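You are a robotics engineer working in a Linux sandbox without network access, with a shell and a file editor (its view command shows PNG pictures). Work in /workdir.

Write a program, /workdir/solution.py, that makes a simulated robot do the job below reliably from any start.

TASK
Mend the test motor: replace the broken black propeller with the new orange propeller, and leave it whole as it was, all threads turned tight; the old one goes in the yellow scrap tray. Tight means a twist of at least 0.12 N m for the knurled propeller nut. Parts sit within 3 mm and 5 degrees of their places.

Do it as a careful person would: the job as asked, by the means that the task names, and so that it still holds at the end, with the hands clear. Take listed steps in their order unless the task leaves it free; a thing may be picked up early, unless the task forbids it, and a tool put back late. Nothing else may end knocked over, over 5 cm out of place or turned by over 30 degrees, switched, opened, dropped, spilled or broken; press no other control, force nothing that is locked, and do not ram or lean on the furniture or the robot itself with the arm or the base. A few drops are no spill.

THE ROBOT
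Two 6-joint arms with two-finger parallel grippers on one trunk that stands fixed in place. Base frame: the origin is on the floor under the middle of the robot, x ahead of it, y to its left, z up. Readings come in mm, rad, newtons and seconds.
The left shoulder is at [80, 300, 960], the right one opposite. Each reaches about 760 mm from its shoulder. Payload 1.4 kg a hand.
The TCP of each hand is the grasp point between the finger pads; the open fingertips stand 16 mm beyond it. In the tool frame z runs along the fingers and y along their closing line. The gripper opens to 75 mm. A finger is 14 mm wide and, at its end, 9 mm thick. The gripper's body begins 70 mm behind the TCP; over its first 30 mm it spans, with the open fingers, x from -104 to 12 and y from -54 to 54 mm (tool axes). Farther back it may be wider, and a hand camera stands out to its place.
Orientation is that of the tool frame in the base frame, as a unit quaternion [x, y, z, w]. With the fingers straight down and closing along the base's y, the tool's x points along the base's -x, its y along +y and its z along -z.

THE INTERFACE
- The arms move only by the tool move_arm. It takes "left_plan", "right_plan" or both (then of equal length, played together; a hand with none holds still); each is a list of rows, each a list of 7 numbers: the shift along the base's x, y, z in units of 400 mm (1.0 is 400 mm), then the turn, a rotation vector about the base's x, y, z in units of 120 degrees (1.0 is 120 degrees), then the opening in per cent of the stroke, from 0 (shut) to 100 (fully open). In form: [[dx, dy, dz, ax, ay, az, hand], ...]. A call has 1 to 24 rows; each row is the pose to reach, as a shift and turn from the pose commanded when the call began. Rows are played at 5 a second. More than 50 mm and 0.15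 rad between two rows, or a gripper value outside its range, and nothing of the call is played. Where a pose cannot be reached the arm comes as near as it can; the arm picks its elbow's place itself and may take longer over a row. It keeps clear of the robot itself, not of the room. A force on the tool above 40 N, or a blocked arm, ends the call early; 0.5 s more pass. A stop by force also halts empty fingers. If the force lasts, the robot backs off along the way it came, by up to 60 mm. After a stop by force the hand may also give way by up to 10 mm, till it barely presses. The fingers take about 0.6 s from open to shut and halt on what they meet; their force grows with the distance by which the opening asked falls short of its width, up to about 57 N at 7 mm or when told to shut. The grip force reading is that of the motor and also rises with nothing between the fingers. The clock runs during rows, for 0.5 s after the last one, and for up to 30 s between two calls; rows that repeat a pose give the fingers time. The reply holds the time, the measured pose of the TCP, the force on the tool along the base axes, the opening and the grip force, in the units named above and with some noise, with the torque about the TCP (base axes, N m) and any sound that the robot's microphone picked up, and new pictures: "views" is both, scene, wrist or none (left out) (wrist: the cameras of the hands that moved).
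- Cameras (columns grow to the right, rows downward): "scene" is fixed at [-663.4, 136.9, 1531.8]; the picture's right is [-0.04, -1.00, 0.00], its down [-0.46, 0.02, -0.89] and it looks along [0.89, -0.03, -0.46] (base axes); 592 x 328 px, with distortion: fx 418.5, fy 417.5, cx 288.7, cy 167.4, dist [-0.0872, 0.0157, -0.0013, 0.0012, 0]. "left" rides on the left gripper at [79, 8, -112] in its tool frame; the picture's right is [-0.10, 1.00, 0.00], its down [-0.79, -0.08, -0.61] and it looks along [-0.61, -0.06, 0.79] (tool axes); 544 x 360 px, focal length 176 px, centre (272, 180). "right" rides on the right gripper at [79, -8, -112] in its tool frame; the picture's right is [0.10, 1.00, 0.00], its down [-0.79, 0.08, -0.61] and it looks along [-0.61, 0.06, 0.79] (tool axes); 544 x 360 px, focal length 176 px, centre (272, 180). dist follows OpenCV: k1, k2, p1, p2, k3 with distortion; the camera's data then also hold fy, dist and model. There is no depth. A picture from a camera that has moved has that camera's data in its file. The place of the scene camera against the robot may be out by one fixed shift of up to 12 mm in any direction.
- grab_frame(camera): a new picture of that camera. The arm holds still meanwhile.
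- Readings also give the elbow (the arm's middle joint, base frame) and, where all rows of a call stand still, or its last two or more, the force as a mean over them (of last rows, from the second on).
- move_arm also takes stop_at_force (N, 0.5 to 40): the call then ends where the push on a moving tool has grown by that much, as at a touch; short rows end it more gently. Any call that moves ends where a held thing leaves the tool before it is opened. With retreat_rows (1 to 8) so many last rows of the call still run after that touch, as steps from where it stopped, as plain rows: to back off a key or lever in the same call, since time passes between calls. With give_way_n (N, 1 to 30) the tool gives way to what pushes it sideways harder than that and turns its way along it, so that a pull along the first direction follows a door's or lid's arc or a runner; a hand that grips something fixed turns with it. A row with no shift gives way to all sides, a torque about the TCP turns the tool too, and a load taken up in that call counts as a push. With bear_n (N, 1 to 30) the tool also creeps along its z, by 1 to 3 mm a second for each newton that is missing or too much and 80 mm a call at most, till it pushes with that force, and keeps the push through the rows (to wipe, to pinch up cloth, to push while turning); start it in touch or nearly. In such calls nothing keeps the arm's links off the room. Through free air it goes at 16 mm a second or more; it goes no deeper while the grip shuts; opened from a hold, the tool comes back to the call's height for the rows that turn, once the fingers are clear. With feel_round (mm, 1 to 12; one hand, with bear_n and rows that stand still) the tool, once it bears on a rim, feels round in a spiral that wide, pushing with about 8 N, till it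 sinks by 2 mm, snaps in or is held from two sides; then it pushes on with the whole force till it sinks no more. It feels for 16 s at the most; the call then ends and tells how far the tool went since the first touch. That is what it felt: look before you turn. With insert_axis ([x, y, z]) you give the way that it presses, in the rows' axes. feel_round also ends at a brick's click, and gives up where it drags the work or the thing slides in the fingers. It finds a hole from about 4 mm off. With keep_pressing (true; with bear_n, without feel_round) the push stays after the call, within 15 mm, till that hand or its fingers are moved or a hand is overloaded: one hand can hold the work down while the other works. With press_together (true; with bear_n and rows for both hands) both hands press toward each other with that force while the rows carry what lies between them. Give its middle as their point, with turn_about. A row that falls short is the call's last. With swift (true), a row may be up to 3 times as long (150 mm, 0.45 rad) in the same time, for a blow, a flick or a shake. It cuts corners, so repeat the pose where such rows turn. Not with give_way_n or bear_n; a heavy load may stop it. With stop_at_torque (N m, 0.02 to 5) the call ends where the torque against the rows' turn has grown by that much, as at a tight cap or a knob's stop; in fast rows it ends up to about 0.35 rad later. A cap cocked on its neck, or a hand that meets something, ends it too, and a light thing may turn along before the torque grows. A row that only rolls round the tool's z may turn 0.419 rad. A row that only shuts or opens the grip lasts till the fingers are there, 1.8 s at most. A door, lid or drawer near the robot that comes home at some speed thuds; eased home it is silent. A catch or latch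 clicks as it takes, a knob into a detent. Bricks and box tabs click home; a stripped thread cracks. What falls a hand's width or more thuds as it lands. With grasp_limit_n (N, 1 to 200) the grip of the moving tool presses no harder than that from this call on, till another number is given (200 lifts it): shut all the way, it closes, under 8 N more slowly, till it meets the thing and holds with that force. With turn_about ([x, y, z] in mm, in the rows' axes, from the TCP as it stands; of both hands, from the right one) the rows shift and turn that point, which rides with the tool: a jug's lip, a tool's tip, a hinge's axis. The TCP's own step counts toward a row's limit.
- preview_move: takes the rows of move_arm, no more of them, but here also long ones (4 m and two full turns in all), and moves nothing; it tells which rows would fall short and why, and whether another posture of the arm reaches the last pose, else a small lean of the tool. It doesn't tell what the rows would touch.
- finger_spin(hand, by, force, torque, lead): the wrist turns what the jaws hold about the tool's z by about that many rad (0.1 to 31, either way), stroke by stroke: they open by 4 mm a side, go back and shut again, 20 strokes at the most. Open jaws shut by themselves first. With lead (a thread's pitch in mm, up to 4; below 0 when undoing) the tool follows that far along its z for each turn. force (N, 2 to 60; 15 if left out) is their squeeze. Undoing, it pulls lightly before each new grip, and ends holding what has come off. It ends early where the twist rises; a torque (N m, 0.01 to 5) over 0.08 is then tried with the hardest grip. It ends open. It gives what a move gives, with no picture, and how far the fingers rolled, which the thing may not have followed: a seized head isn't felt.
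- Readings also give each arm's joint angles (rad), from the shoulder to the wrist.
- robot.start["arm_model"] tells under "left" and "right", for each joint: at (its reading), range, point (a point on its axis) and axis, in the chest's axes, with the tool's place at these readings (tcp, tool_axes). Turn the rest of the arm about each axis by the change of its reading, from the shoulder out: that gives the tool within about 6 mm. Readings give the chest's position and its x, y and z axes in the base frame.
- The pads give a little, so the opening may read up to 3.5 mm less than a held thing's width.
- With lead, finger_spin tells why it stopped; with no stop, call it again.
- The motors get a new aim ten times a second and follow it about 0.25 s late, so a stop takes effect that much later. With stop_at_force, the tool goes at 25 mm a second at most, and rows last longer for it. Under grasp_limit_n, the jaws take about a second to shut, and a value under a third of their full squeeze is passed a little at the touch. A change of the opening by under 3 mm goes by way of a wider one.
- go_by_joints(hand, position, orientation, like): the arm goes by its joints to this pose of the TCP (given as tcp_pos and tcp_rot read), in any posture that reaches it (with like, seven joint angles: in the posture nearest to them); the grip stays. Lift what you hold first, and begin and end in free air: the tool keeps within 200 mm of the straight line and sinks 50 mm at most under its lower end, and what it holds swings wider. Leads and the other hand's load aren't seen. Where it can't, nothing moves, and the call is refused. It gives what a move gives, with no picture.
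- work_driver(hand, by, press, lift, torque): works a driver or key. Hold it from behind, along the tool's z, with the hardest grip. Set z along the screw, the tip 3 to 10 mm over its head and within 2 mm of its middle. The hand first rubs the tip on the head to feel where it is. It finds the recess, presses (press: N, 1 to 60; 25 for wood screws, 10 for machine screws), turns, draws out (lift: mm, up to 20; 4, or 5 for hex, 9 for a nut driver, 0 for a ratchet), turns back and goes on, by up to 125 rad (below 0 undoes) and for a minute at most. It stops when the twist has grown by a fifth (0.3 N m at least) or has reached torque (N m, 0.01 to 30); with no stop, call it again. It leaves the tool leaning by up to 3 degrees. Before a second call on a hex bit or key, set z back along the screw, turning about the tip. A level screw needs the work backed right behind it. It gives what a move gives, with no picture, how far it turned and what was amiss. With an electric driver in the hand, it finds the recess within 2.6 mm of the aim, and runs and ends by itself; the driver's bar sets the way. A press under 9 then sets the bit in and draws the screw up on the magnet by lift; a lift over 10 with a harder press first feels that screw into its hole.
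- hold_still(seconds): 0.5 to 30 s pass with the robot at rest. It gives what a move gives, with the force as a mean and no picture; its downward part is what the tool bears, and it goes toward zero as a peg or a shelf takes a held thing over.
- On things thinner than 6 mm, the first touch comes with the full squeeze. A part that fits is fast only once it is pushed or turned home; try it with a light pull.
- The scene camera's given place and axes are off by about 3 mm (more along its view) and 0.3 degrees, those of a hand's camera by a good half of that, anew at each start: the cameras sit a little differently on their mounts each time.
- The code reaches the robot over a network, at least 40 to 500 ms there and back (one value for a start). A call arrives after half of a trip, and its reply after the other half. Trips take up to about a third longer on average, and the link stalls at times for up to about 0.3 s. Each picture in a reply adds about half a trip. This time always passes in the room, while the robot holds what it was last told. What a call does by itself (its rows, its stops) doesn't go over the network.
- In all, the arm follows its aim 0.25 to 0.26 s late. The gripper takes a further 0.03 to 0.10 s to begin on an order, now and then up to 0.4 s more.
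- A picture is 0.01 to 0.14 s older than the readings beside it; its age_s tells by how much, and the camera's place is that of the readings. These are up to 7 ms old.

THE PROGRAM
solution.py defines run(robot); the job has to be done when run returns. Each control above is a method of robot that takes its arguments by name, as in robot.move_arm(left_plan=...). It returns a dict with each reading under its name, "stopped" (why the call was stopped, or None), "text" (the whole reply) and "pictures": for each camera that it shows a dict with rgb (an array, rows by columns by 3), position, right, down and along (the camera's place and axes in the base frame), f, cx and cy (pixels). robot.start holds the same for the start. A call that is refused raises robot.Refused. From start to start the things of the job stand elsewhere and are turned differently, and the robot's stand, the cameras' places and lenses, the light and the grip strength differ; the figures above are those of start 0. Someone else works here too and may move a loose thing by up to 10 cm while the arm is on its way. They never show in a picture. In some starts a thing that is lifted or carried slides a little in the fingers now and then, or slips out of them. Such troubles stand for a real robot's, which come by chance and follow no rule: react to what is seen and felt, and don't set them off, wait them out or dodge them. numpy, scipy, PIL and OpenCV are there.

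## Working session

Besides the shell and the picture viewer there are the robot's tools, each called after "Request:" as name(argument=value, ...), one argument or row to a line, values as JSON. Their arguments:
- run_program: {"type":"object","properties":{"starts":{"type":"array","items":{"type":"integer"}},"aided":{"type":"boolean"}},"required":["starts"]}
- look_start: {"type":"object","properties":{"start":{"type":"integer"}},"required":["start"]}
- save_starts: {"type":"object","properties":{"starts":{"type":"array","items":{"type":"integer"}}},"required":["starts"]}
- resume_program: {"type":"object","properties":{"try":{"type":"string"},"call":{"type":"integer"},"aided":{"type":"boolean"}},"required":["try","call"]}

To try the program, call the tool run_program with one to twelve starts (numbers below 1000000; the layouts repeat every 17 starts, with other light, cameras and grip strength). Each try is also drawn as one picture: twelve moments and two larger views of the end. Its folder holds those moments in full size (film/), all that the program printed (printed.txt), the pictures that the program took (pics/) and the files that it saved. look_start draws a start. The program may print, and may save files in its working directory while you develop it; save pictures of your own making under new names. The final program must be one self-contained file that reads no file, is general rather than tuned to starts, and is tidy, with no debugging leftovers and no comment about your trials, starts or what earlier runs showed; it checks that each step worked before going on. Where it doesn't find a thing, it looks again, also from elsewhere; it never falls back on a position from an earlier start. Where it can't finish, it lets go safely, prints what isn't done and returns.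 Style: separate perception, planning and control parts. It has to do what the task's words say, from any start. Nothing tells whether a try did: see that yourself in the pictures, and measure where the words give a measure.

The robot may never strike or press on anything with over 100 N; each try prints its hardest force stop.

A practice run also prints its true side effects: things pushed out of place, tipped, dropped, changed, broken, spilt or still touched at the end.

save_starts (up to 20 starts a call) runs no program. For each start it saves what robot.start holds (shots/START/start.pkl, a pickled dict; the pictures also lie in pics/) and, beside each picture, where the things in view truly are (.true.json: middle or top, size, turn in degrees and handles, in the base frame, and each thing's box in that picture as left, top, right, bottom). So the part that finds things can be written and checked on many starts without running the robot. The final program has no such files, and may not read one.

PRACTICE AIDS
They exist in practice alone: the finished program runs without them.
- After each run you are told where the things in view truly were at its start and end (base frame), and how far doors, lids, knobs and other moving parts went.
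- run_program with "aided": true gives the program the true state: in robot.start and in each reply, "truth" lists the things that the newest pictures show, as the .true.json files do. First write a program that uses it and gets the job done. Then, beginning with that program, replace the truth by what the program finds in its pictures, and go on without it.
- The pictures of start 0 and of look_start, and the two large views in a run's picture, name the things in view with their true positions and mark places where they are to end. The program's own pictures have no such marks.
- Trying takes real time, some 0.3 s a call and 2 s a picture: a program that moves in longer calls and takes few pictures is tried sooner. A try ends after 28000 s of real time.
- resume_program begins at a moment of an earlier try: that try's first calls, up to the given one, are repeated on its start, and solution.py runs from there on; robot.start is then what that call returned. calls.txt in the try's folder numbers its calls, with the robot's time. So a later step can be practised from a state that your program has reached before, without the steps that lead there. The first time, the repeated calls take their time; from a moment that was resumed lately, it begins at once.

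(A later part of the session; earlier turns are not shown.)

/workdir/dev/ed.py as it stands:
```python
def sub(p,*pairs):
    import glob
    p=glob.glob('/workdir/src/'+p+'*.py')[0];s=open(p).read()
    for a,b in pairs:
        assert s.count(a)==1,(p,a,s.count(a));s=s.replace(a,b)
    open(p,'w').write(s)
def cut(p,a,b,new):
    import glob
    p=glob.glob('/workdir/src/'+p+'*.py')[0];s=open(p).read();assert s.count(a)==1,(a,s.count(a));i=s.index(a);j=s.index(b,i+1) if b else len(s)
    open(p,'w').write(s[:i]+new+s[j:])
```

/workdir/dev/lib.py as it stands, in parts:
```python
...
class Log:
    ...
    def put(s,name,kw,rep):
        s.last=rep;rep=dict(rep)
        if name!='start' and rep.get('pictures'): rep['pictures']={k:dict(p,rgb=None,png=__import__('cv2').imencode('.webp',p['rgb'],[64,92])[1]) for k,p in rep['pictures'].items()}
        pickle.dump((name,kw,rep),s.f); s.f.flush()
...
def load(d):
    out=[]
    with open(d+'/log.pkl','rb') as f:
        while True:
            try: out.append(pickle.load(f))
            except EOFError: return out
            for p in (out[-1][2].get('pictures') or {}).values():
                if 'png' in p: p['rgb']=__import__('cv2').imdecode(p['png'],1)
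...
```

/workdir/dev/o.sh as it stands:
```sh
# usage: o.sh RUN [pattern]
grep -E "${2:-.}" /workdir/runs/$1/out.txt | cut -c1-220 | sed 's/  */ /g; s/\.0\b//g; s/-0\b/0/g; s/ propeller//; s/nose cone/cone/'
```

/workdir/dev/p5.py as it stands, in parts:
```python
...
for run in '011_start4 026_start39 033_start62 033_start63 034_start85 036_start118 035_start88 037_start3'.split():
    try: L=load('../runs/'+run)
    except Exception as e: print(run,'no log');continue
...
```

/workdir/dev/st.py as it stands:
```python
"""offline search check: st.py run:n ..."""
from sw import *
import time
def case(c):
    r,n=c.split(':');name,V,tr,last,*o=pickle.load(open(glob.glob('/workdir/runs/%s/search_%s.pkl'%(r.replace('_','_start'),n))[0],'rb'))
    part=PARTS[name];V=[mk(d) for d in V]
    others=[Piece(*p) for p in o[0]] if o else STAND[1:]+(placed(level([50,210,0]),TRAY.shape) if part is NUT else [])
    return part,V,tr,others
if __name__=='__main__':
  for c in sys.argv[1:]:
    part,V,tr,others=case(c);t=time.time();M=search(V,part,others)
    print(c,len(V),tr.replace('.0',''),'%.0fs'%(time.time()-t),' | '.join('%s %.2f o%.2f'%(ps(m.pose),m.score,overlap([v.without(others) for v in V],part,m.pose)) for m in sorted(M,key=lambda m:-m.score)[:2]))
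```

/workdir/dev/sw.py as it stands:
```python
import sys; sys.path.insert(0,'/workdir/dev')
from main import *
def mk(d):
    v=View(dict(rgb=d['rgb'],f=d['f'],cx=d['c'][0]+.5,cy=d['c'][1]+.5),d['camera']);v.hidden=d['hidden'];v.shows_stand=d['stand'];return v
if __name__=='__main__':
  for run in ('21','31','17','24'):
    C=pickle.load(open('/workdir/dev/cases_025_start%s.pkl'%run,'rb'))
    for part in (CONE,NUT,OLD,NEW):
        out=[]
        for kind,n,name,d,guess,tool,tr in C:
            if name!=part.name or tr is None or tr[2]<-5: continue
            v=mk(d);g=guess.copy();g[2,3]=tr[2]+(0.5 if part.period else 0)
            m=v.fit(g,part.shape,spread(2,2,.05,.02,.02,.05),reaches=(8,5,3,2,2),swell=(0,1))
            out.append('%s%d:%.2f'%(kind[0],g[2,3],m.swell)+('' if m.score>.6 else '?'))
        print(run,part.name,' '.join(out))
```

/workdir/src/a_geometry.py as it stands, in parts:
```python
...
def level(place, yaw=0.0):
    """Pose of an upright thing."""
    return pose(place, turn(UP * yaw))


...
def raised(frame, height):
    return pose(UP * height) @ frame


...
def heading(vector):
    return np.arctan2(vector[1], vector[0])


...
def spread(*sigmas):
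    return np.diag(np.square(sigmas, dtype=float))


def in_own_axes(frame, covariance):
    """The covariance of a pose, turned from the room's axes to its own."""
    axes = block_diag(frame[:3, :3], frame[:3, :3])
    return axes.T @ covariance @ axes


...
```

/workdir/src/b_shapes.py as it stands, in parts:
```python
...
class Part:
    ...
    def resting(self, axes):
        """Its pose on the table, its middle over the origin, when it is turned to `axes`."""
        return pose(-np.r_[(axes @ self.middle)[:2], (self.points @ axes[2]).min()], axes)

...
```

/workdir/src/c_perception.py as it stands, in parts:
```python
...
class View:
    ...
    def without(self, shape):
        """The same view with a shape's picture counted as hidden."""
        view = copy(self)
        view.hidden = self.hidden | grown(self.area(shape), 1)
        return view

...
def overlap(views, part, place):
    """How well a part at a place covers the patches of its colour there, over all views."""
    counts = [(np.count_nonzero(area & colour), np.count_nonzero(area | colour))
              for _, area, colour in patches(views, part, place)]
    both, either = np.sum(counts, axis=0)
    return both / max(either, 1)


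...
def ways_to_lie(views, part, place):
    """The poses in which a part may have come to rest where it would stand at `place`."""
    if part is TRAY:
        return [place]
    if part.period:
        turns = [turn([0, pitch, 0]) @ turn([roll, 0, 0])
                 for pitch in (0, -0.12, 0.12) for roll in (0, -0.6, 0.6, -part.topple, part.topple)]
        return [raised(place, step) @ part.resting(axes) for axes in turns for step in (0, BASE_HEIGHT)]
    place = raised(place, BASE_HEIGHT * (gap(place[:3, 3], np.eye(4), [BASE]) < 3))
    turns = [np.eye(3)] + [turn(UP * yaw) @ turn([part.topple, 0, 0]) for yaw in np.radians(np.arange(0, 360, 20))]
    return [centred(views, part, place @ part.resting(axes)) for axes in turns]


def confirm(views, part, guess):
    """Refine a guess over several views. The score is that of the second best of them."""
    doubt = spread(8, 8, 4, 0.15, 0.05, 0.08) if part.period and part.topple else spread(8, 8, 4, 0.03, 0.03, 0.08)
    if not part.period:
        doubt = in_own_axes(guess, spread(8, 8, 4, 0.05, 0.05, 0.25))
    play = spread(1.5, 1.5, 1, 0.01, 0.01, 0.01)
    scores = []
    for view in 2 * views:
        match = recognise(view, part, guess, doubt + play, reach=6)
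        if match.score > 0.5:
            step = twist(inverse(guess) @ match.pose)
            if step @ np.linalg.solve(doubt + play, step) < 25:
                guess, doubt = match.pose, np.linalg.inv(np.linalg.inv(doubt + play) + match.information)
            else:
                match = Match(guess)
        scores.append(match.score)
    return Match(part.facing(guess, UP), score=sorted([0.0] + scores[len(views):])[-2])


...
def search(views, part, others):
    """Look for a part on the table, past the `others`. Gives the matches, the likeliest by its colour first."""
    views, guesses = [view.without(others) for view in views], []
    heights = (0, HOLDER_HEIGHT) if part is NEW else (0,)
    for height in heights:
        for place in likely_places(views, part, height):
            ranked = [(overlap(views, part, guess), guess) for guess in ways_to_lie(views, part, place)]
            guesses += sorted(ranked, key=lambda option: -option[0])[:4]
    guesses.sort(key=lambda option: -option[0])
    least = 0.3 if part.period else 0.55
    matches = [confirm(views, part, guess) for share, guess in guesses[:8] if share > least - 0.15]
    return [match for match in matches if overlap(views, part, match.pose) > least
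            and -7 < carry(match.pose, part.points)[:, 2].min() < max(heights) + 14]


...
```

```bash
cd /workdir; for s in 87 90 10 15; do echo == $s; sh dev/o.sh 038_start$s | grep -vE " hold | sees |screw|no stand|cone|nut|heard" | tail -n +3 | cut -c1-130; done
```

```text
== 87
 192 405 took black [0.3 0.2 118.6] y-90 t0.4 square op 17.2
 198 416 DROP black [23.4 94.3 150.8] y102 t6.6
 210 442 FOUND black [17.7 91.2 1.5] y46 t12.7 TRUE [11 82 2.5] y47 t167 1 2 views 0.79
 220 464 took black [17.7 84.8 21.7] y-137 t19 askew op 17
 226 476 DROP black [-4.5 70.3 158.6] y-14 t20.1
 244 536 FOUND black [-11.7 95.2 9.3] y-177 t84.8 TRUE [-22 100 4.5] y3 t96 4 5 views 1.00
 244 536 shove black [-73.8 97.6 18] y-177 t0[-70 0 0]
 263 584 FOUND black [-65.2 113.8 12.8] y-179 t79.4 TRUE [-91 108 3.5] y2 t84 1 2 views 0.66
 263 584 shove black [-68 98.3 30.3] y-179 t17.2[0.4 -30 8]
 270 601 shove black [-78.9 98.7 24.7] y-179 t17.2[0.3 -30 8]
 286 626 FOUND black [-84.1 76.1 0] y-178 t1.2 TRUE [-94 76 0.5] y2 t180 1 2 views 0.93
 298 654 took black [-86.1 75.4 19.8] y-178 t0 square op 16.9
 324 702 took orange [112.4 -71.6 40.4] y-87 t19.2 askew op 18.8
 330 713 DROP orange [150 -42.5 160.7] y72 t16.4
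 338 729 FOUND orange [157.3 -54.2 0] y101 t1.8 TRUE [157 -54 0.5] y-79 t0 1 2 views 0.96
 352 753 settle False 6
 371 787 settle False 8
 387 807 settle False 8
 404 835 settle False 6
 422 868 settle False 7
 439 892 took orange [154.8 -56.9 21.3] y97 t20 askew op 17.1
Mishap: a part does not come off.
 458 921 settle False 6
 459 924 shove orange None
Mishap: there is no way to get at the orange.
 466 957 FOUND orange [151.5 -55 0.3] y96 t3.5 TRUE [151 -55 0.5] y-84 t0 1 2 views 0.96
 466 957 shove orange [156.8 -116.6 19.6] y-84 t4.6[17.5 -30.3 0]
 485 1002 FOUND orange [171.8 -82.2 -1.2] y95 t0.3 TRUE [171 -82 0.5] y-85 t0 1 2 views 0.97
 495 1029 took orange [169.2 -83.5 22] y95 t9.5 askew op 17.1
 502 1047 DROP orange [16.5 -21.3 150.3] y-88 t21.2
 512 1072 FOUND orange [55.1 -2.4 6.8] y91 t29.9 TRUE [58 -3 3.5] y90 t32 1 2 views 0.96
 522 1099 took orange [58.7 44.2 24.6] y-81 t3.2 askew op 2
 523 1100 shove orange [58.7 76 19.4] y-90 t17.2[0 35 0]
 528 1116 MISSES orange [56.1 -2.9 5] y90 t31.8 TRUE [66 -2 4.5] y98 t84
 533 1129 FOUND orange [60.7 -5.1 14.2] y98 t86 TRUE [66 -2 4.5] y98 t84 1 2 views 0.83
 533 1129 shove orange [76.9 -85.6 22.5] y98 t0[0 -70 0]
 552 1174 FOUND orange [73.7 -68.3 17.4] y83 t88.3 TRUE [69 -66 4.5] y84 t96 1 2 views 0.78
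 552 1174 shove orange [58.3 -66.5 34.5] y83 t0[-29.8 3.5 8]
 569 1208 FOUND orange [74.1 -68 13.2] y84 t88.7 TRUE [69 -66 4.5] y84 t96 1 2 views 0.79
 569 1208 shove orange [59 -63.4 29.9] y84 t17.2[-29.8 3.3 8]
 589 1258 FOUND orange [74.3 -68.7 13.6] y83 t88.7 TRUE [69 -66 4.5] y84 t96 2 3 views 0.89
 589 1258 shove orange [59 -66.9 30.7] y83 t0[-29.8 3.4 8]
 607 1304 FOUND orange [72 -67.1 22.2] y82 t89.7 TRUE [69 -66 4.5] y84 t96 1 2 views 0.79
 607 1304 shove orange [56.2 -68 38.8] y82 t17.2[-29.7 4 8]
 624 1340 FOUND orange [74 -68 14] y84 t89.3 TRUE [69 -66 4.5] y84 t96 1 2 views 0.79
 624 1340 shove orange [58.9 -63.4 30.6] y84 t17.2[-29.8 3.2 8]
 641 1377 FOUND orange [60.2 -64.9 1.1] y85 t1.3 TRUE [61 -65 0.5] y85 t0 1 2 views 0.97
 646 1393 FOUND orange [60.7 -64.8 0.7] y85 t2 TRUE [61 -65 0.5] y85 t0 1 2 views 0.99
 656 1418 took orange [58.7 -68.3 21.7] y-95 t25.9 askew op 16.7
 662 1432 DROP orange [45.8 -45.9 150.8] y-54 t8
 671 1451 FOUND orange [65.5 -26.7 0.5] y96 t4.6 TRUE [66 -27 0.5] y-84 t0 1 2 views 0.99
 671 1451 shove orange [73.9 -108.1 18] y96 t0[0 -70 0]
 691 1501 FOUND orange [65.1 -94.2 5.2] y95 t3.7 TRUE [66 -94 0.5] y-86 t0 1 2 views 1.00
 702 1524 took orange [65 -94 21] y95 t0.1 square op 17
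 708 1538 DROP orange [-11.7 -28.3 147.4] y-164 t11.4
 717 1559 FOUND orange [6.9 -97 3.5] y31 t8.7 TRUE [6 -97 3.5] y31 t7 1 2 views 0.96
 717 1559 STEP 4 fit the new
 717 1559 shove orange [-63.8 -138.8 19.2] y-149 t0[-70 0 0]
 731 1591 settle False 6
 732 1593 shove orange [-48.5 -130.4 20.4] y-149 t17.2[-70 0 0]
 752 1637 FOUND orange [-57.7 -101.5 2.1] y25 t3 TRUE [-58 -101 0.5] y25 t2 1 2 views 0.95
 763 1665 took orange [-62.4 -103.4 19.9] y-155 t26.4 askew op 17.2
 766 1671 spot orange [-100 8 0] y90 t0
 789 1712 took orange [-101 6.7 20.5] y-90 t0.7 square op 16.8
 802 1732 aimed [0 0 132] [0.5 0.1 133] y90 t0.2
 803 1735 push 121 -> [0.8 0.5 120.6] y90 t0.4 [0.2, 0, 0.8]
 804 1737 push 114 -> [0.2 0.7 114.1] y90 t0.2 [1, 0.3, 1.7]
 805 1741 push 93 -> [0.5 0.8 99.9] y90 t0.3 [2.5, 1.5, 5.9]
 809 1746 seated orange TRUE [0 0 97.5] y91 t0
 834 1795 aimed [0 0 132] [0 0 130.3] y111 t0.4
 835 1797 push 121 -> [0.5 0.1 121.8] y111 t0.2 [0.5, 0.1, 0.2]
 836 1799 push 114 -> [0.7 0.2 114.9] y111 t0.3 [0.7, 0.5, 0.4]
1036 2166 aimed [0 0 125] [0.3 0.3 125.6] y0 t0.3
1037 2169 push 114 -> [0.1 0.2 115.2] y0 t0.3 [0.4, 0.5, 0.4]
1038 2171 push 107 -> [0.7 0 109.2] y0 t0.4 [0.3, 0.1, 2.5]
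1039 2173 push 102 -> [0.5 0.2 108] y0 t0.3 [1.8, 0.8, 4.5]
1046 2185 END
== 90
 199 415 took black [0 0.8 118.6] y-90 t0.4 square op 17
 205 429 DROP black [-6.5 98.5 143.8] y-68 t21.5
 214 448 FOUND black [15.6 122.5 1.4] y-11 t0.5 TRUE [25 120 0.5] y169 t0 1 2 views 0.93
 225 475 took black [16.6 122.9 22.8] y169 t9.6 askew op 17.1
 230 486 DROP black [3.8 167.4 161.5] y-63 t5.2
 253 595 FOUND black [11.5 163 2.7] y3 t13.8 TRUE [54 219 27.5] y59 t158 8 6 views 0.76
 257 618 MISSES black [11.5 163 2.7] y3 t13.8 TRUE [54 219 27.5] y59 t158
 275 704 FOUND black [40.1 161.6 3.1] y-180 t12.4 TRUE [54 219 27.5] y59 t158 7 6 views 0.76
 279 723 MISSES black [40.1 161.6 3.1] y-180 t12.4 TRUE [54 219 27.5] y59 t158
 302 850 FOUND black [9.6 160 15.4] y1 t31.9 TRUE [54 219 27.5] y59 t158 9 6 views 0.69
 306 869 MISSES black [9.6 160 15.4] y1 t31.9 TRUE [54 219 27.5] y59 t158
 322 945 FOUND black [64.3 158.7 17] y0 t27.1 TRUE [54 219 27.5] y59 t158 6 6 views 0.68
 326 964 MISSES black [64.3 158.7 17] y0 t27.1 TRUE [54 219 27.5] y59 t158
 350 1090 FOUND black [74.6 164.4 0.6] y-177 t7 TRUE [54 219 27.5] y59 t158 9 6 views 0.73
 354 1109 MISSES black [74.6 164.4 0.6] y-177 t7 TRUE [54 219 27.5] y59 t158
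 378 1238 FOUND black [75.8 159.2 7.3] y-179 t9.7 TRUE [54 219 27.5] y59 t158 9 6 views 0.73
 382 1257 MISSES black [75.8 159.2 7.3] y-179 t9.7 TRUE [54 219 27.5] y59 t158
 405 1386 FOUND black [12.7 162 3] y3 t14.5 TRUE [54 219 27.5] y59 t158 9 6 views 0.75
 409 1407 MISSES black [12.7 162 3] y3 t14.5 TRUE [54 219 27.5] y59 t158
 426 1480 FOUND black [79.3 162.4 2.9] y-179 t9.9 TRUE [54 219 27.5] y59 t158 6 6 views 0.70
 430 1501 MISSES black [79.3 162.4 2.9] y-179 t9.9 TRUE [54 219 27.5] y59 t158
 452 1627 FOUND black [91.2 158.6 8.4] y-179 t11.6 TRUE [54 219 27.5] y59 t158 9 6 views 0.77
 479 1797 FOUND black [42.9 157.5 8.9] y177 t14.3 TRUE [54 219 27.5] y59 t158 11 6 views 0.72
 483 1817 MISSES black [42.9 157.5 8.9] y177 t14.3 TRUE [54 219 27.5] y59 t158
 510 1967 FOUND black [52.7 162.3 2.9] y-178 t11.6 TRUE [54 219 27.5] y59 t158 10 6 views 0.65
 514 1988 MISSES black [52.7 162.3 2.9] y-178 t11.6 TRUE [54 219 27.5] y59 t163
 531 2066 FOUND black [90.1 158.5 8.9] y-179 t9.1 TRUE [54 219 27.5] y59 t161 6 6 views 0.76
 535 2089 MISSES black [90.1 158.5 8.9] y-179 t9.1 TRUE [54 219 27.5] y59 t161
 557 2202 FOUND black [90.9 158.2 9.1] y-179 t9.8 TRUE [54 219 27.5] y59 t161 9 6 views 0.71
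 561 2224 MISSES black [90.9 158.2 9.1] y-179 t9.8 TRUE [54 219 27.5] y59 t161
 583 2340 FOUND black [82.9 157.4 9.6] y-179 t11.1 TRUE [54 219 27.5] y59 t161 9 6 views 0.68
 587 2366 MISSES black [82.9 157.4 9.6] y-179 t11.1 TRUE [54 219 27.5] y59 t161
 602 2444 FOUND black [74.5 161.4 9.2] y-3 t32.8 TRUE [54 219 27.5] y59 t161 6 6 views 0.66
 606 2468 MISSES black [74.5 161.4 9.2] y-3 t32.8 TRUE [54 219 27.5] y59 t161
 622 2550 FOUND black [75.1 157.9 9.1] y-180 t10.6 TRUE [54 219 27.5] y59 t161 6 6 views 0.72
 626 2574 MISSES black [75.1 157.9 9.1] y-180 t10.6 TRUE [54 219 27.5] y59 t161
 636 2617 FOUND black [51.4 159.9 11.3] y179 t23.4 TRUE [54 219 27.5] y59 t161 4 5 views 0.65
 641 2641 MISSES black [51.4 159.9 11.3] y179 t23.4 TRUE [54 219 27.5] y59 t161
 664 2767 FOUND black [76.4 165.8 -2.3] y-177 t8.1 TRUE [54 219 27.5] y59 t161 9 6 views 0.76
 685 2874 FOUND black [77.2 163.6 0.7] y-178 t9.5 TRUE [54 219 27.5] y59 t161 8 6 views 0.77
 689 2893 MISSES black [77.2 163.6 0.7] y-178 t9.5 TRUE [54 219 27.5] y59 t161
 713 3015 FOUND black [104.3 159.3 7.5] y-179 t12.1 TRUE [54 219 27.5] y59 t161 9 6 views 0.70
 717 3037 MISSES black [104.3 159.3 7.5] y-179 t12.1 TRUE [54 219 27.5] y59 t161
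 746 3188 FOUND black [11.8 156.4 4.7] y3 t51.1 TRUE [54 219 27.5] y59 t161 12 6 views 0.78
 746 3188 shove black [-50.1 157 18.3] y-177 t1[-35 -60.6 0]
 751 3228 MISSES black [11.8 156.4 4.7] y3 t51.1 TRUE [54 219 27.5] y59 t161
 784 3408 FOUND black [99 165.6 -2.9] y-179 t4.4 TRUE [54 219 27.5] y59 t161 13 6 views 0.71
 788 3430 MISSES black [99 165.6 -2.9] y-179 t4.4 TRUE [54 219 27.5] y59 t161
 811 3553 FOUND black [73.3 158.1 8.7] y-179 t10.7 TRUE [54 219 27.5] y59 t161 9 6 views 0.69
 815 3577 MISSES black [73.3 158.1 8.7] y-179 t10.7 TRUE [54 219 27.5] y59 t161
 838 3712 FOUND black [91 158.3 8.3] y-179 t11.6 TRUE [54 219 27.5] y59 t161 9 6 views 0.75
 842 3735 MISSES black [91 158.3 8.3] y-179 t11.6 TRUE [54 219 27.5] y59 t161
 865 3875 FOUND black [31.3 164.7 -3.6] y-177 t13.2 TRUE [54 219 27.5] y59 t161 9 6 views 0.76
 869 3897 MISSES black [31.3 164.7 -3.6] y-177 t13.2 TRUE [54 219 27.5] y59 t161
 887 4002 FOUND black [62.2 162.5 15.3] y-1 t78.1 TRUE [54 219 27.5] y59 t161 7 6 views 0.65
 887 4002 shove black [58.5 146.6 32.7] y179 t21.5[0 -30 8]
 891 4023 MISSES black [62.2 162.5 15.3] y-1 t78.1 TRUE [54 219 27.5] y59 t161
 909 4113 FOUND black [77.1 158.6 8] y-179 t11 TRUE [54 219 27.5] y59 t161 6 6 views 0.70
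 923 4188 FOUND black [77.9 158.8 8] y-179 t9.2 TRUE [54 219 27.5] y59 t161 5 6 views 0.65
 927 4211 MISSES black [77.9 158.8 8] y-179 t9.2 TRUE [54 219 27.5] y59 t161
 951 4338 FOUND black [32.6 163.6 -2] y-177 t14.5 TRUE [54 219 27.5] y59 t161 9 6 views 0.78
 955 4359 MISSES black [32.6 163.6 -2] y-177 t14.5 TRUE [54 219 27.5] y59 t161
 971 4434 FOUND black [91.7 159.1 7.9] y-179 t9.1 TRUE [54 219 27.5] y59 t161 6 6 views 0.70
 975 4455 MISSES black [91.7 159.1 7.9] y-179 t9.1 TRUE [54 219 27.5] y59 t161
1004 4614 FOUND black [30.6 158.9 2.4] y177 t13 TRUE [54 219 27.5] y59 t161 12 6 views 0.75
1009 4640 MISSES black [30.6 158.9 2.4] y177 t13 TRUE [54 219 27.5] y59 t161
1043 4860 FOUND black [35.7 153.2 7.2] y0 t84.6 TRUE [54 219 27.5] y59 t161 14 6 views 0.82
1043 4860 shove black [33.6 147 24.3] y178 t15.6[0.3 -30 8]
1047 4882 MISSES black [35.7 153.2 7.2] y0 t84.6 TRUE [54 219 27.5] y59 t161
1063 4971 FOUND black [44.7 161.7 13.5] y0 t30.4 TRUE [54 219 27.5] y59 t161 6 6 views 0.65
1067 4993 MISSES black [44.7 161.7 13.5] y0 t30.4 TRUE [54 219 27.5] y59 t161
1091 5150 FOUND black [81.2 158.3 8.8] y-179 t9.7 TRUE [54 219 27.5] y59 t161 9 6 views 0.73
1095 5176 MISSES black [81.2 158.3 8.8] y-179 t9.7 TRUE [54 219 27.5] y59 t161
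1122 5356 FOUND black [77.4 162.9 1.7] y-178 t9.6 TRUE [54 219 27.5] y59 t161 11 6 views 0.71
1126 5374 MISSES black [77.4 162.9 1.7] y-178 t9.6 TRUE [54 219 27.5] y59 t161
1148 5492 FOUND black [88.9 158.4 8.5] y-180 t9.5 TRUE [54 219 27.5] y59 t161 9 6 views 0.71
1148 5492 FAILED
== 10
 190 458 took black [0.3 0.1 116.1] y-90 t0.3 square op 17.2
 197 477 DROP black [56.3 81.5 149.9] y-80 t26.9
 206 500 FOUND black [46.4 71.8 6] y-71 t12.8 TRUE [50 64 5.5] y110 t171 1 2 views 0.93
 210 517 MISSES black [46.4 71.8 6] y-71 t12.8 TRUE [50 64 5.5] y110 t171
 214 528 FOUND black [46.4 72.1 3.9] y-71 t10.3 TRUE [50 64 5.5] y110 t171 1 2 views 0.77
 218 547 MISSES black [46.4 72.1 3.9] y-71 t10.3 TRUE [50 64 5.5] y110 t171
 226 574 FOUND black [46.5 72.2 3.5] y-71 t10.5 TRUE [50 64 5.5] y110 t171 2 3 views 0.86
 231 593 MISSES black [46.5 72.2 3.5] y-71 t10.5 TRUE [50 64 5.5] y110 t171
 235 604 FOUND black [46.4 72 4.2] y-71 t10.6 TRUE [50 64 5.5] y110 t171 1 2 views 0.82
 239 622 MISSES black [46.4 72 4.2] y-71 t10.6 TRUE [50 64 5.5] y110 t171
 243 633 FOUND black [46.4 72.1 3.5] y-70 t10.9 TRUE [50 64 5.5] y110 t171 1 2 views 0.76
 247 651 MISSES black [46.4 72.1 3.5] y-70 t10.9 TRUE [50 64 5.5] y110 t171
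 253 666 FOUND black [46.2 72.2 3.8] y-70 t10.5 TRUE [50 64 5.5] y110 t171 1 2 views 0.80
 257 684 MISSES black [46.2 72.2 3.8] y-70 t10.5 TRUE [50 64 5.5] y110 t171
 261 695 FOUND black [46.4 72.1 3.9] y-71 t10.7 TRUE [50 64 5.5] y110 t171 1 2 views 0.81
 265 713 MISSES black [46.4 72.1 3.9] y-71 t10.7 TRUE [50 64 5.5] y110 t171
 269 724 FOUND black [46.4 71.9 3.7] y-70 t11 TRUE [50 64 5.5] y110 t171 1 2 views 0.80
 276 746 MISSES black [46.3 72.6 3.5] y-71 t10.8 TRUE [50 64 5.5] y110 t171
 281 759 FOUND black [46.5 71.7 4.3] y-71 t10.3 TRUE [50 64 5.5] y110 t171 1 2 views 0.80
 286 776 FOUND black [46.5 71.8 2.8] y-71 t11.8 TRUE [50 64 5.5] y110 t171 1 2 views 0.87
 290 791 MISSES black [46.5 71.8 2.8] y-71 t11.8 TRUE [50 64 5.5] y110 t171
 295 803 FOUND black [46.5 72.2 3.7] y-71 t10.2 TRUE [50 64 5.5] y110 t171 1 2 views 0.78
 299 821 MISSES black [46.5 72.2 3.7] y-71 t10.2 TRUE [50 64 5.5] y110 t171
 306 847 FOUND black [46.5 72.1 4] y-71 t10.6 TRUE [50 64 5.5] y110 t171 2 3 views 0.86
 310 863 MISSES black [46.5 72.1 4] y-71 t10.6 TRUE [50 64 5.5] y110 t171
 314 874 FOUND black [46.5 71.8 3.9] y-71 t10.7 TRUE [50 64 5.5] y110 t171 1 2 views 0.80
 318 893 MISSES black [46.5 71.8 3.9] y-71 t10.7 TRUE [50 64 5.5] y110 t171
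 322 904 FOUND black [46.5 72.1 3.6] y-71 t10.8 TRUE [50 64 5.5] y110 t171 1 2 views 0.80
 326 920 MISSES black [46.5 72.1 3.6] y-71 t10.8 TRUE [50 64 5.5] y110 t171
 330 931 FOUND black [46.5 71.8 4.2] y-71 t10.5 TRUE [50 64 5.5] y110 t171 1 2 views 0.81
 334 950 MISSES black [46.5 71.8 4.2] y-71 t10.5 TRUE [50 64 5.5] y110 t171
 338 961 FOUND black [46.6 72 3.6] y-71 t10.6 TRUE [50 64 5.5] y110 t171 1 2 views 0.80
 345 984 MISSES black [46.5 72.6 3.9] y-71 t10.4 TRUE [50 64 5.5] y110 t171
 349 995 FOUND black [46.1 72.2 4] y110 t12.4 TRUE [50 64 5.5] y110 t171 1 2 views 0.71
 353 1011 MISSES black [46.1 72.2 4] y110 t12.4 TRUE [50 64 5.5] y110 t171
 357 1022 FOUND black [46.4 72 3.4] y-71 t10.8 TRUE [50 64 5.5] y110 t171 1 2 views 0.80
 361 1039 FOUND black [46.4 71.9 5.7] y-71 t12.5 TRUE [50 64 5.5] y110 t171 1 2 views 0.90
 365 1056 MISSES black [46.4 71.9 5.7] y-71 t12.5 TRUE [50 64 5.5] y110 t171
 369 1066 FOUND black [46.5 71.8 3.8] y-71 t10.5 TRUE [50 64 5.5] y110 t171 1 2 views 0.79
 373 1085 MISSES black [46.5 71.8 3.8] y-71 t10.5 TRUE [50 64 5.5] y110 t171
 380 1110 FOUND black [46.5 71.7 4.3] y-71 t10.5 TRUE [50 64 5.5] y110 t171 2 3 views 0.83
 384 1128 MISSES black [46.5 71.7 4.3] y-71 t10.5 TRUE [50 64 5.5] y110 t171
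 389 1142 FOUND black [46.3 72.1 3.4] y-70 t11 TRUE [50 64 5.5] y110 t171 1 2 views 0.80
 394 1162 MISSES black [46.3 72.1 3.4] y-70 t11 TRUE [50 64 5.5] y110 t171
 398 1172 FOUND black [46.3 71.6 4.1] y-71 t12 TRUE [50 64 5.5] y110 t171 1 2 views 0.81
 402 1191 MISSES black [46.3 71.6 4.1] y-71 t12 TRUE [50 64 5.5] y110 t171
 408 1205 FOUND black [46.2 72.1 3.2] y-71 t10.7 TRUE [50 64 5.5] y110 t171 1 2 views 0.78
 412 1225 MISSES black [46.2 72.1 3.2] y-71 t10.7 TRUE [50 64 5.5] y110 t171
 420 1252 FOUND black [46.5 71.8 4.3] y-71 t10.4 TRUE [50 64 5.5] y110 t171 2 3 views 0.84
 424 1269 MISSES black [46.5 71.8 4.3] y-71 t10.4 TRUE [50 64 5.5] y110 t171
 428 1280 FOUND black [46.4 71.8 3.8] y-71 t10.5 TRUE [50 64 5.5] y110 t171 1 2 views 0.79
 432 1296 MISSES black [46.4 71.8 3.8] y-71 t10.5 TRUE [50 64 5.5] y110 t171
 436 1307 FOUND black [46.4 71.6 4.2] y-71 t10.5 TRUE [50 64 5.5] y110 t171 1 2 views 0.82
 440 1323 FOUND black [46.4 71.8 4.5] y-71 t12.7 TRUE [50 64 5.5] y110 t171 1 2 views 0.92
 444 1339 MISSES black [46.4 71.8 4.5] y-71 t12.7 TRUE [50 64 5.5] y110 t171
 448 1350 FOUND black [46.3 71.7 4.2] y-71 t10.5 TRUE [50 64 5.5] y110 t171 1 2 views 0.80
 453 1370 MISSES black [46.3 71.7 4.2] y-71 t10.5 TRUE [50 64 5.5] y110 t171
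 460 1395 FOUND black [46.5 71.7 3.9] y-71 t11.2 TRUE [50 64 5.5] y110 t171 2 3 views 0.82
 464 1412 MISSES black [46.5 71.7 3.9] y-71 t11.2 TRUE [50 64 5.5] y110 t171
 468 1423 FOUND black [46.5 71.8 4.1] y-71 t10.4 TRUE [50 64 5.5] y110 t171 1 2 views 0.81
 472 1442 MISSES black [46.5 71.8 4.1] y-71 t10.4 TRUE [50 64 5.5] y110 t171
 479 1468 FOUND black [46.4 71.8 4.2] y-71 t10.5 TRUE [50 64 5.5] y110 t171 2 3 views 0.86
 483 1485 MISSES black [46.4 71.8 4.2] y-71 t10.5 TRUE [50 64 5.5] y110 t171
 487 1496 FOUND black [46.4 71.9 3.8] y-71 t10.6 TRUE [50 64 5.5] y110 t171 1 2 views 0.80
 491 1514 MISSES black [46.4 71.9 3.8] y-71 t10.6 TRUE [50 64 5.5] y110 t171
 495 1525 FOUND black [46.2 71.9 3.8] y-70 t12 TRUE [50 64 5.5] y110 t171 1 2 views 0.80
 499 1544 MISSES black [46.2 71.9 3.8] y-70 t12 TRUE [50 64 5.5] y110 t171
 503 1555 FOUND black [46.3 72.1 3.8] y-70 t10.6 TRUE [50 64 5.5] y110 t171 1 2 views 0.79
 507 1575 MISSES black [46.3 72.1 3.8] y-70 t10.6 TRUE [50 64 5.5] y110 t171
 511 1586 FOUND black [46.3 71.9 4.1] y-70 t10.2 TRUE [50 64 5.5] y110 t171 1 2 views 0.80
 511 1586 FAILED
== 15
 200 432 took black [0.2 0.1 118] y-90 t0.2 square op 16.7
 207 451 DROP black [-11.3 33.5 144.1] y-85 t18.7
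 216 470 FOUND black [-79.8 -23.6 2.1] y-93 t22.5 TRUE [-80 -33 0.5] y87 t0 1 2 views 0.83
 216 470 shove black [-74.9 37.9 18] y-93 t0[-35 60.6 0]
 239 538 FOUND black [-98.1 26.3 10.1] y-96 t84.2 TRUE [-104 17 4.5] y84 t96 2 3 views 0.91
 239 538 shove black [-113.5 28 27.6] y-96 t0[-29.8 3.4 8]
 258 583 FOUND black [-124 28.8 2] y-91 t3.6 TRUE [-124 19 0.5] y89 t0 1 2 views 0.96
 269 612 took black [-124.6 27.1 20.8] y-92 t0.5 square op 17
 275 624 DROP black [39 117.8 143.7] y-117 t28.1
 285 647 FOUND black [29.6 140 20.4] y-118 t23 TRUE [23 131 20.5] y62 t23 1 2 views 0.90
 295 671 took black [56.2 192.8 42.8] y-117 t14.4 askew op 18.5
 325 726 took orange [33.6 -171.7 40.6] y-93 t18.3 askew op 18.5
 331 739 DROP orange [90 -192.2 150.3] y11 t32.9
 341 760 FOUND orange [90.5 -182 3] y59 t1.6 TRUE [89 -181 0.5] y-121 t0 1 2 views 0.99
 359 789 settle True 11
 360 792 took orange [88.7 -181 20.9] y-121 t0.4 square op 17
 366 805 DROP orange [30.5 -38 142] y-50 t17
 375 824 FOUND orange [55.2 -59.9 7.4] y55 t20.1 TRUE [57 -61 7.5] y-125 t161 1 2 views 0.97
 385 847 took orange [59.4 -62.2 24.3] y-127 t18.7 askew op 17.1
 391 862 DROP orange [3 27.4 146.9] y-69 t14.9
 422 999 FOUND orange [104.4 69.3 10.4] y168 t87.1 TRUE [107 74 4.5] y168 t84 10 6 views 0.88
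 422 999 shove orange [100.5 65.6 27.2] y168 t17.2[-6.4 -29.3 8]
 440 1040 FOUND orange [105.1 62.5 0.3] y169 t0.4 TRUE [104 62 0.5] y169 t0 1 2 views 0.96
 453 1068 took orange [106.3 62.7 18.4] y168 t0.8 square op 17.2
 459 1082 DROP orange [59.5 -58.5 152.2] y-62 t17.1
 470 1109 FOUND orange [133.4 -51.2 0.3] y50 t1.1 TRUE [133 -51 0.5] y-131 t180 1 2 views 0.95
 470 1109 STEP 4 fit the new
 487 1140 took orange [133.2 -51.4 19.5] y-130 t0.4 square op 17.1
 500 1163 aimed [0 0 132] [0.1 0.3 132.8] y90 t0.5
 501 1165 push 121 -> [-1.5 -1 125.9] y90 t0.7 [1.3, 1.8, 7.5]
 506 1172 aimed [0 0 132] [0 0.1 132.5] y90 t0.4
 507 1174 push 121 -> [0.1 1.1 120.1] y90 t0.3 [0.9, 0.5, 1.6]
 508 1176 push 114 -> [0.1 1.1 112.9] y90 t0.2 [0.5, 0.1, 0.3]
 509 1180 push 93 -> [0.1 1 96] y90 t0.4 [0.9, 0.4, 4.6]
 513 1185 seated orange TRUE [0 0 97.5] y-90 t180
 551 1254 aimed [0 0 132] [0.1 0.4 132.7] y117 t0.6
 552 1256 push 121 -> [0.5 0.5 126.3] y117 t0.4 [-1.1, 0.6, 4.1]
 556 1262 aimed [0 0 132] [0.1 0.2 130.8] y117 t0.4
 557 1264 push 121 -> [0.2 0 124] y117 t0.3 [0.8, 0.2, 0.5]
 558 1267 push 114 -> [0.4 0.2 115.7] y117 t0.2 [0.6, 0.5, 2.5]
 759 1636 aimed [0 0 125] [0.2 0.2 125.7] y0 t0.5
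 760 1638 push 114 -> [-1.1 0.4 118.7] y0 t0.4 [0.2, -1.8, 5.8]
 766 1646 aimed [0 0 125] [0.3 0.3 125] y0 t0.6
 767 1648 push 114 -> [0.2 0.1 113.8] y0 t0.3 [0.4, 0.1, 1]
 768 1651 push 107 -> [0.1 0.9 109.7] y0 t0.2 [0.9, 0.6, 5.2]
 769 1653 push 102 -> [0.3 0.2 109.2] y0 t0.3 [0.2, 0.2, 6.9]
 776 1666 END
```

```bash
cd /workdir/dev; ls ../runs/038_start10/search_*.pkl | head -3; cat > p6.py <<'E'
from core import *
from lib import load
ims=[]
for run,ns in (('038_start10',(206,210)),('038_start90',(239,253))):
    L=load('../runs/'+run)
    for n in ns:
        while not L[n][2].get('pictures'): n-=1
        im=list(L[n][2]['pictures'].values())[0]['rgb'].copy();cv2.putText(im,run[-2:]+':'+str(n),(5,20),0,.7,(255,0,0),2);ims.append(im)
cv2.imwrite('m.png',np.vstack([np.hstack(ims[i:i+2]) for i in range(0,len(ims),2)])[...,::-1])
E
python p6.py
```

```text
../runs/038_start10/search_14.pkl
../runs/038_start10/search_206.pkl
../runs/038_start10/search_214.pkl
```

View /workdir/dev/m.png

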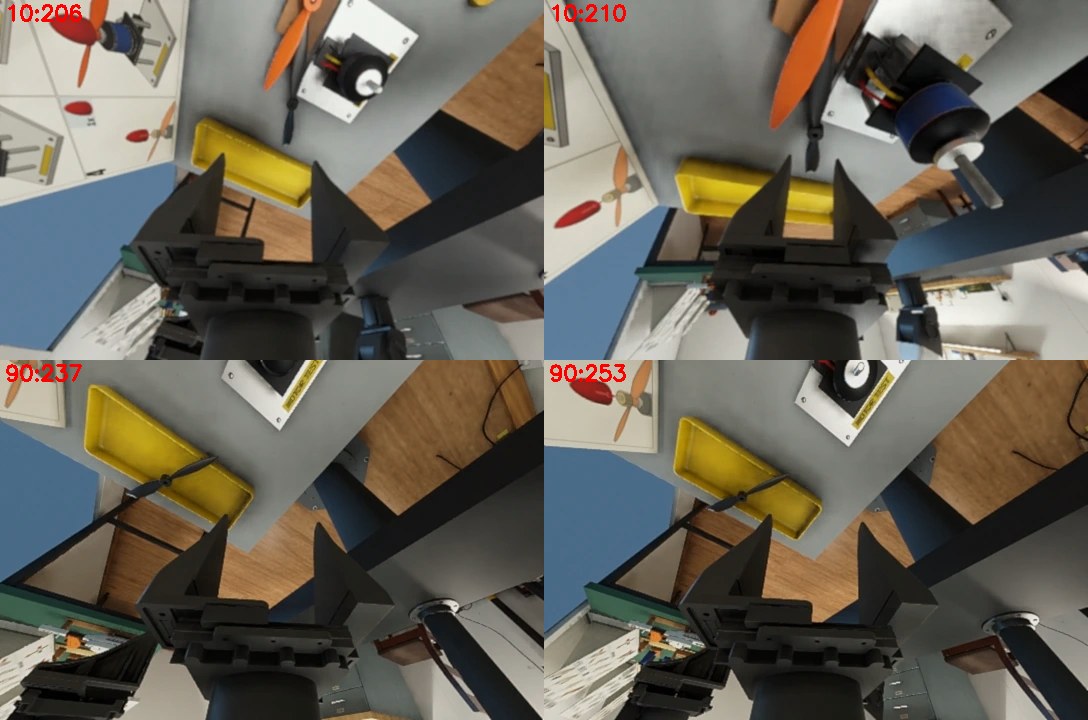

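```bash
cd /workdir/dev; cat > e4.py <<'E'
from ed import *
sub('c',('''                 for pitch in (0, -0.12, 0.12) for roll in (0, -0.6, 0.6, -part.topple, part.topple)]
        return [raised(place, step) @ part.resting(axes) for axes in turns for step in (0, BASE_HEIGHT)]
''','''                 for pitch in (0, -0.12, 0.12, -0.3, 0.3) for roll in (0, -0.6, 0.6, -part.topple, part.topple)]
        return [place] + [raised(place, step - place[2, 3]) @ part.resting(axes)
                          for axes in turns for step in (0, BASE_HEIGHT)]
'''),
('''    doubt = spread(8, 8, 4, 0.15, 0.05, 0.08) if part.period and part.topple else spread(8, 8, 4, 0.03, 0.03, 0.08)
    if not part.period:
        doubt = in_own_axes(guess, spread(8, 8, 4, 0.05, 0.05, 0.25))
''','''    tilts = (0.03, 0.03, 0.08) if part is TRAY else (0.15, 0.05, 0.08) if part.period else (0.05, 0.05, 0.25)
    doubt = in_own_axes(level(0, -heading(guess[:, 0])) @ guess, spread(8, 8, 3, *tilts))
'''),
("heights = (0, HOLDER_HEIGHT) if part is NEW else (0,)","heights = (0, HOLDER_HEIGHT) if part in (OLD, NEW) else (0,)"))
E
python e4.py; cat > st2.py <<'E'
from st import *
for c in sys.argv[1:]:
    part,V,tr,others=case(c);F=case(c.split(':')[0]+':14')[1];t=time.time();M=search(V,part,others)
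    print(c,len(V),tr.replace('.0',''),'%.0fs'%(time.time()-t),'\n   '+'\n   '.join('%s %.2f o%.2f f%.2f'%(ps(m.pose),m.score,overlap([v.without(others) for v in V],part,m.pose),overlap(F,part,m.pose)) for m in sorted(M,key=lambda m:-m.score)[:2]))
E
ls ../runs/038_start90/ | grep search | sort -t_ -k2 -n | head -8 | tr '\n' ' '; timeout 500 python st2.py 038_90:237 038_90:253 038_90:275 038_10:206 038_10:214 038_87:263 038_87:552 038_87:607 038_87:210 038_15:216 038_15:285
```

```text
search_14.pkl search_214.pkl search_237.pkl search_240.pkl search_242.pkl search_245.pkl search_247.pkl search_249.pkl 038_90:237 2  TRUE [54 219 27.5] y59 t158 6s 
   [12.1 163.1 7.4] y0 t41.7 0.53 o0.40 f0.37
   [2.0 154.0 7.3] y0 t0.0 0.48 o0.60 f0.51
038_90:253 6  TRUE [54 219 27.5] y59 t158 12s 
   [60.6 226.0 28.4] y-121 t22.9 0.85 o0.70 f0.02
   [60.7 226.4 27.7] y-121 t22.5 0.85 o0.70 f0.03
038_90:275 6  TRUE [54 219 27.5] y59 t158 13s 
   [61.2 225.2 27.8] y-121 t23.8 0.91 o0.73 f0.03
   [61.1 224.7 28.4] y-121 t24.3 0.91 o0.73 f0.03
038_10:206 2  TRUE [50 64 5.5] y110 t171 7s 
   [46.5 71.7 4.9] y-71 t12.5 0.92 o0.73 f0.18
   [46.4 72.0 4.7] y-71 t12.6 0.91 o0.74 f0.18
038_10:214 2  TRUE [50 64 5.5] y110 t171 6s 
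   [46.4 72.1 4.0] y-71 t10.3 0.77 o0.74 f0.19
   [46.4 72.1 3.5] y-71 t10.5 0.76 o0.74 f0.19
038_87:263 2  TRUE [-91 108 3.5] y2 t84 6s 
   [-61.0 113.8 9.8] y-179 t75.4 0.60 o0.52 f0.02
   [-86.0 108.0 0.0] y0 t0.0 0.44 o0.58 f0.02
038_87:552 2  TRUE [69 -66 4.5] y84 t96 5s 
   [74.3 -67.9 14.3] y84 t88.5 0.81 o0.72 f0.00
   [73.6 -68.1 16.7] y83 t87.8 0.76 o0.70 f0.00
038_87:607 2  TRUE [69 -66 4.5] y84 t96 5s 
   [72.7 -66.8 19.4] y82 t89.4 0.80 o0.79 f0.00
   [74.5 -68.1 11.9] y84 t88.6 0.74 o0.79 f0.00
038_87:210 2  TRUE [11 82 2.5] y47 t167 7s 
   [18.9 91.6 3.7] y-133 t11.1 0.78 o0.70 f0.08
   [17.9 91.1 2.6] y46 t12.7 0.78 o0.71 f0.11
038_15:216 2  TRUE [-80 -33 -0.5] y87 t0 7s 
   [-79.7 -23.8 2.5] y-93 t22.9 0.81 o0.73 f0.00
   [-78.6 -21.9 1.6] y-93 t10.0 0.81 o0.66 f0.00
038_15:285 2  TRUE [23 131 20.5] y62 t23 7s 
   [30.4 139.9 23.2] y-118 t23.7 0.87 o0.61 f0.08
   [30.2 139.4 23.6] y-118 t22.8 0.87 o0.61 f0.08
```

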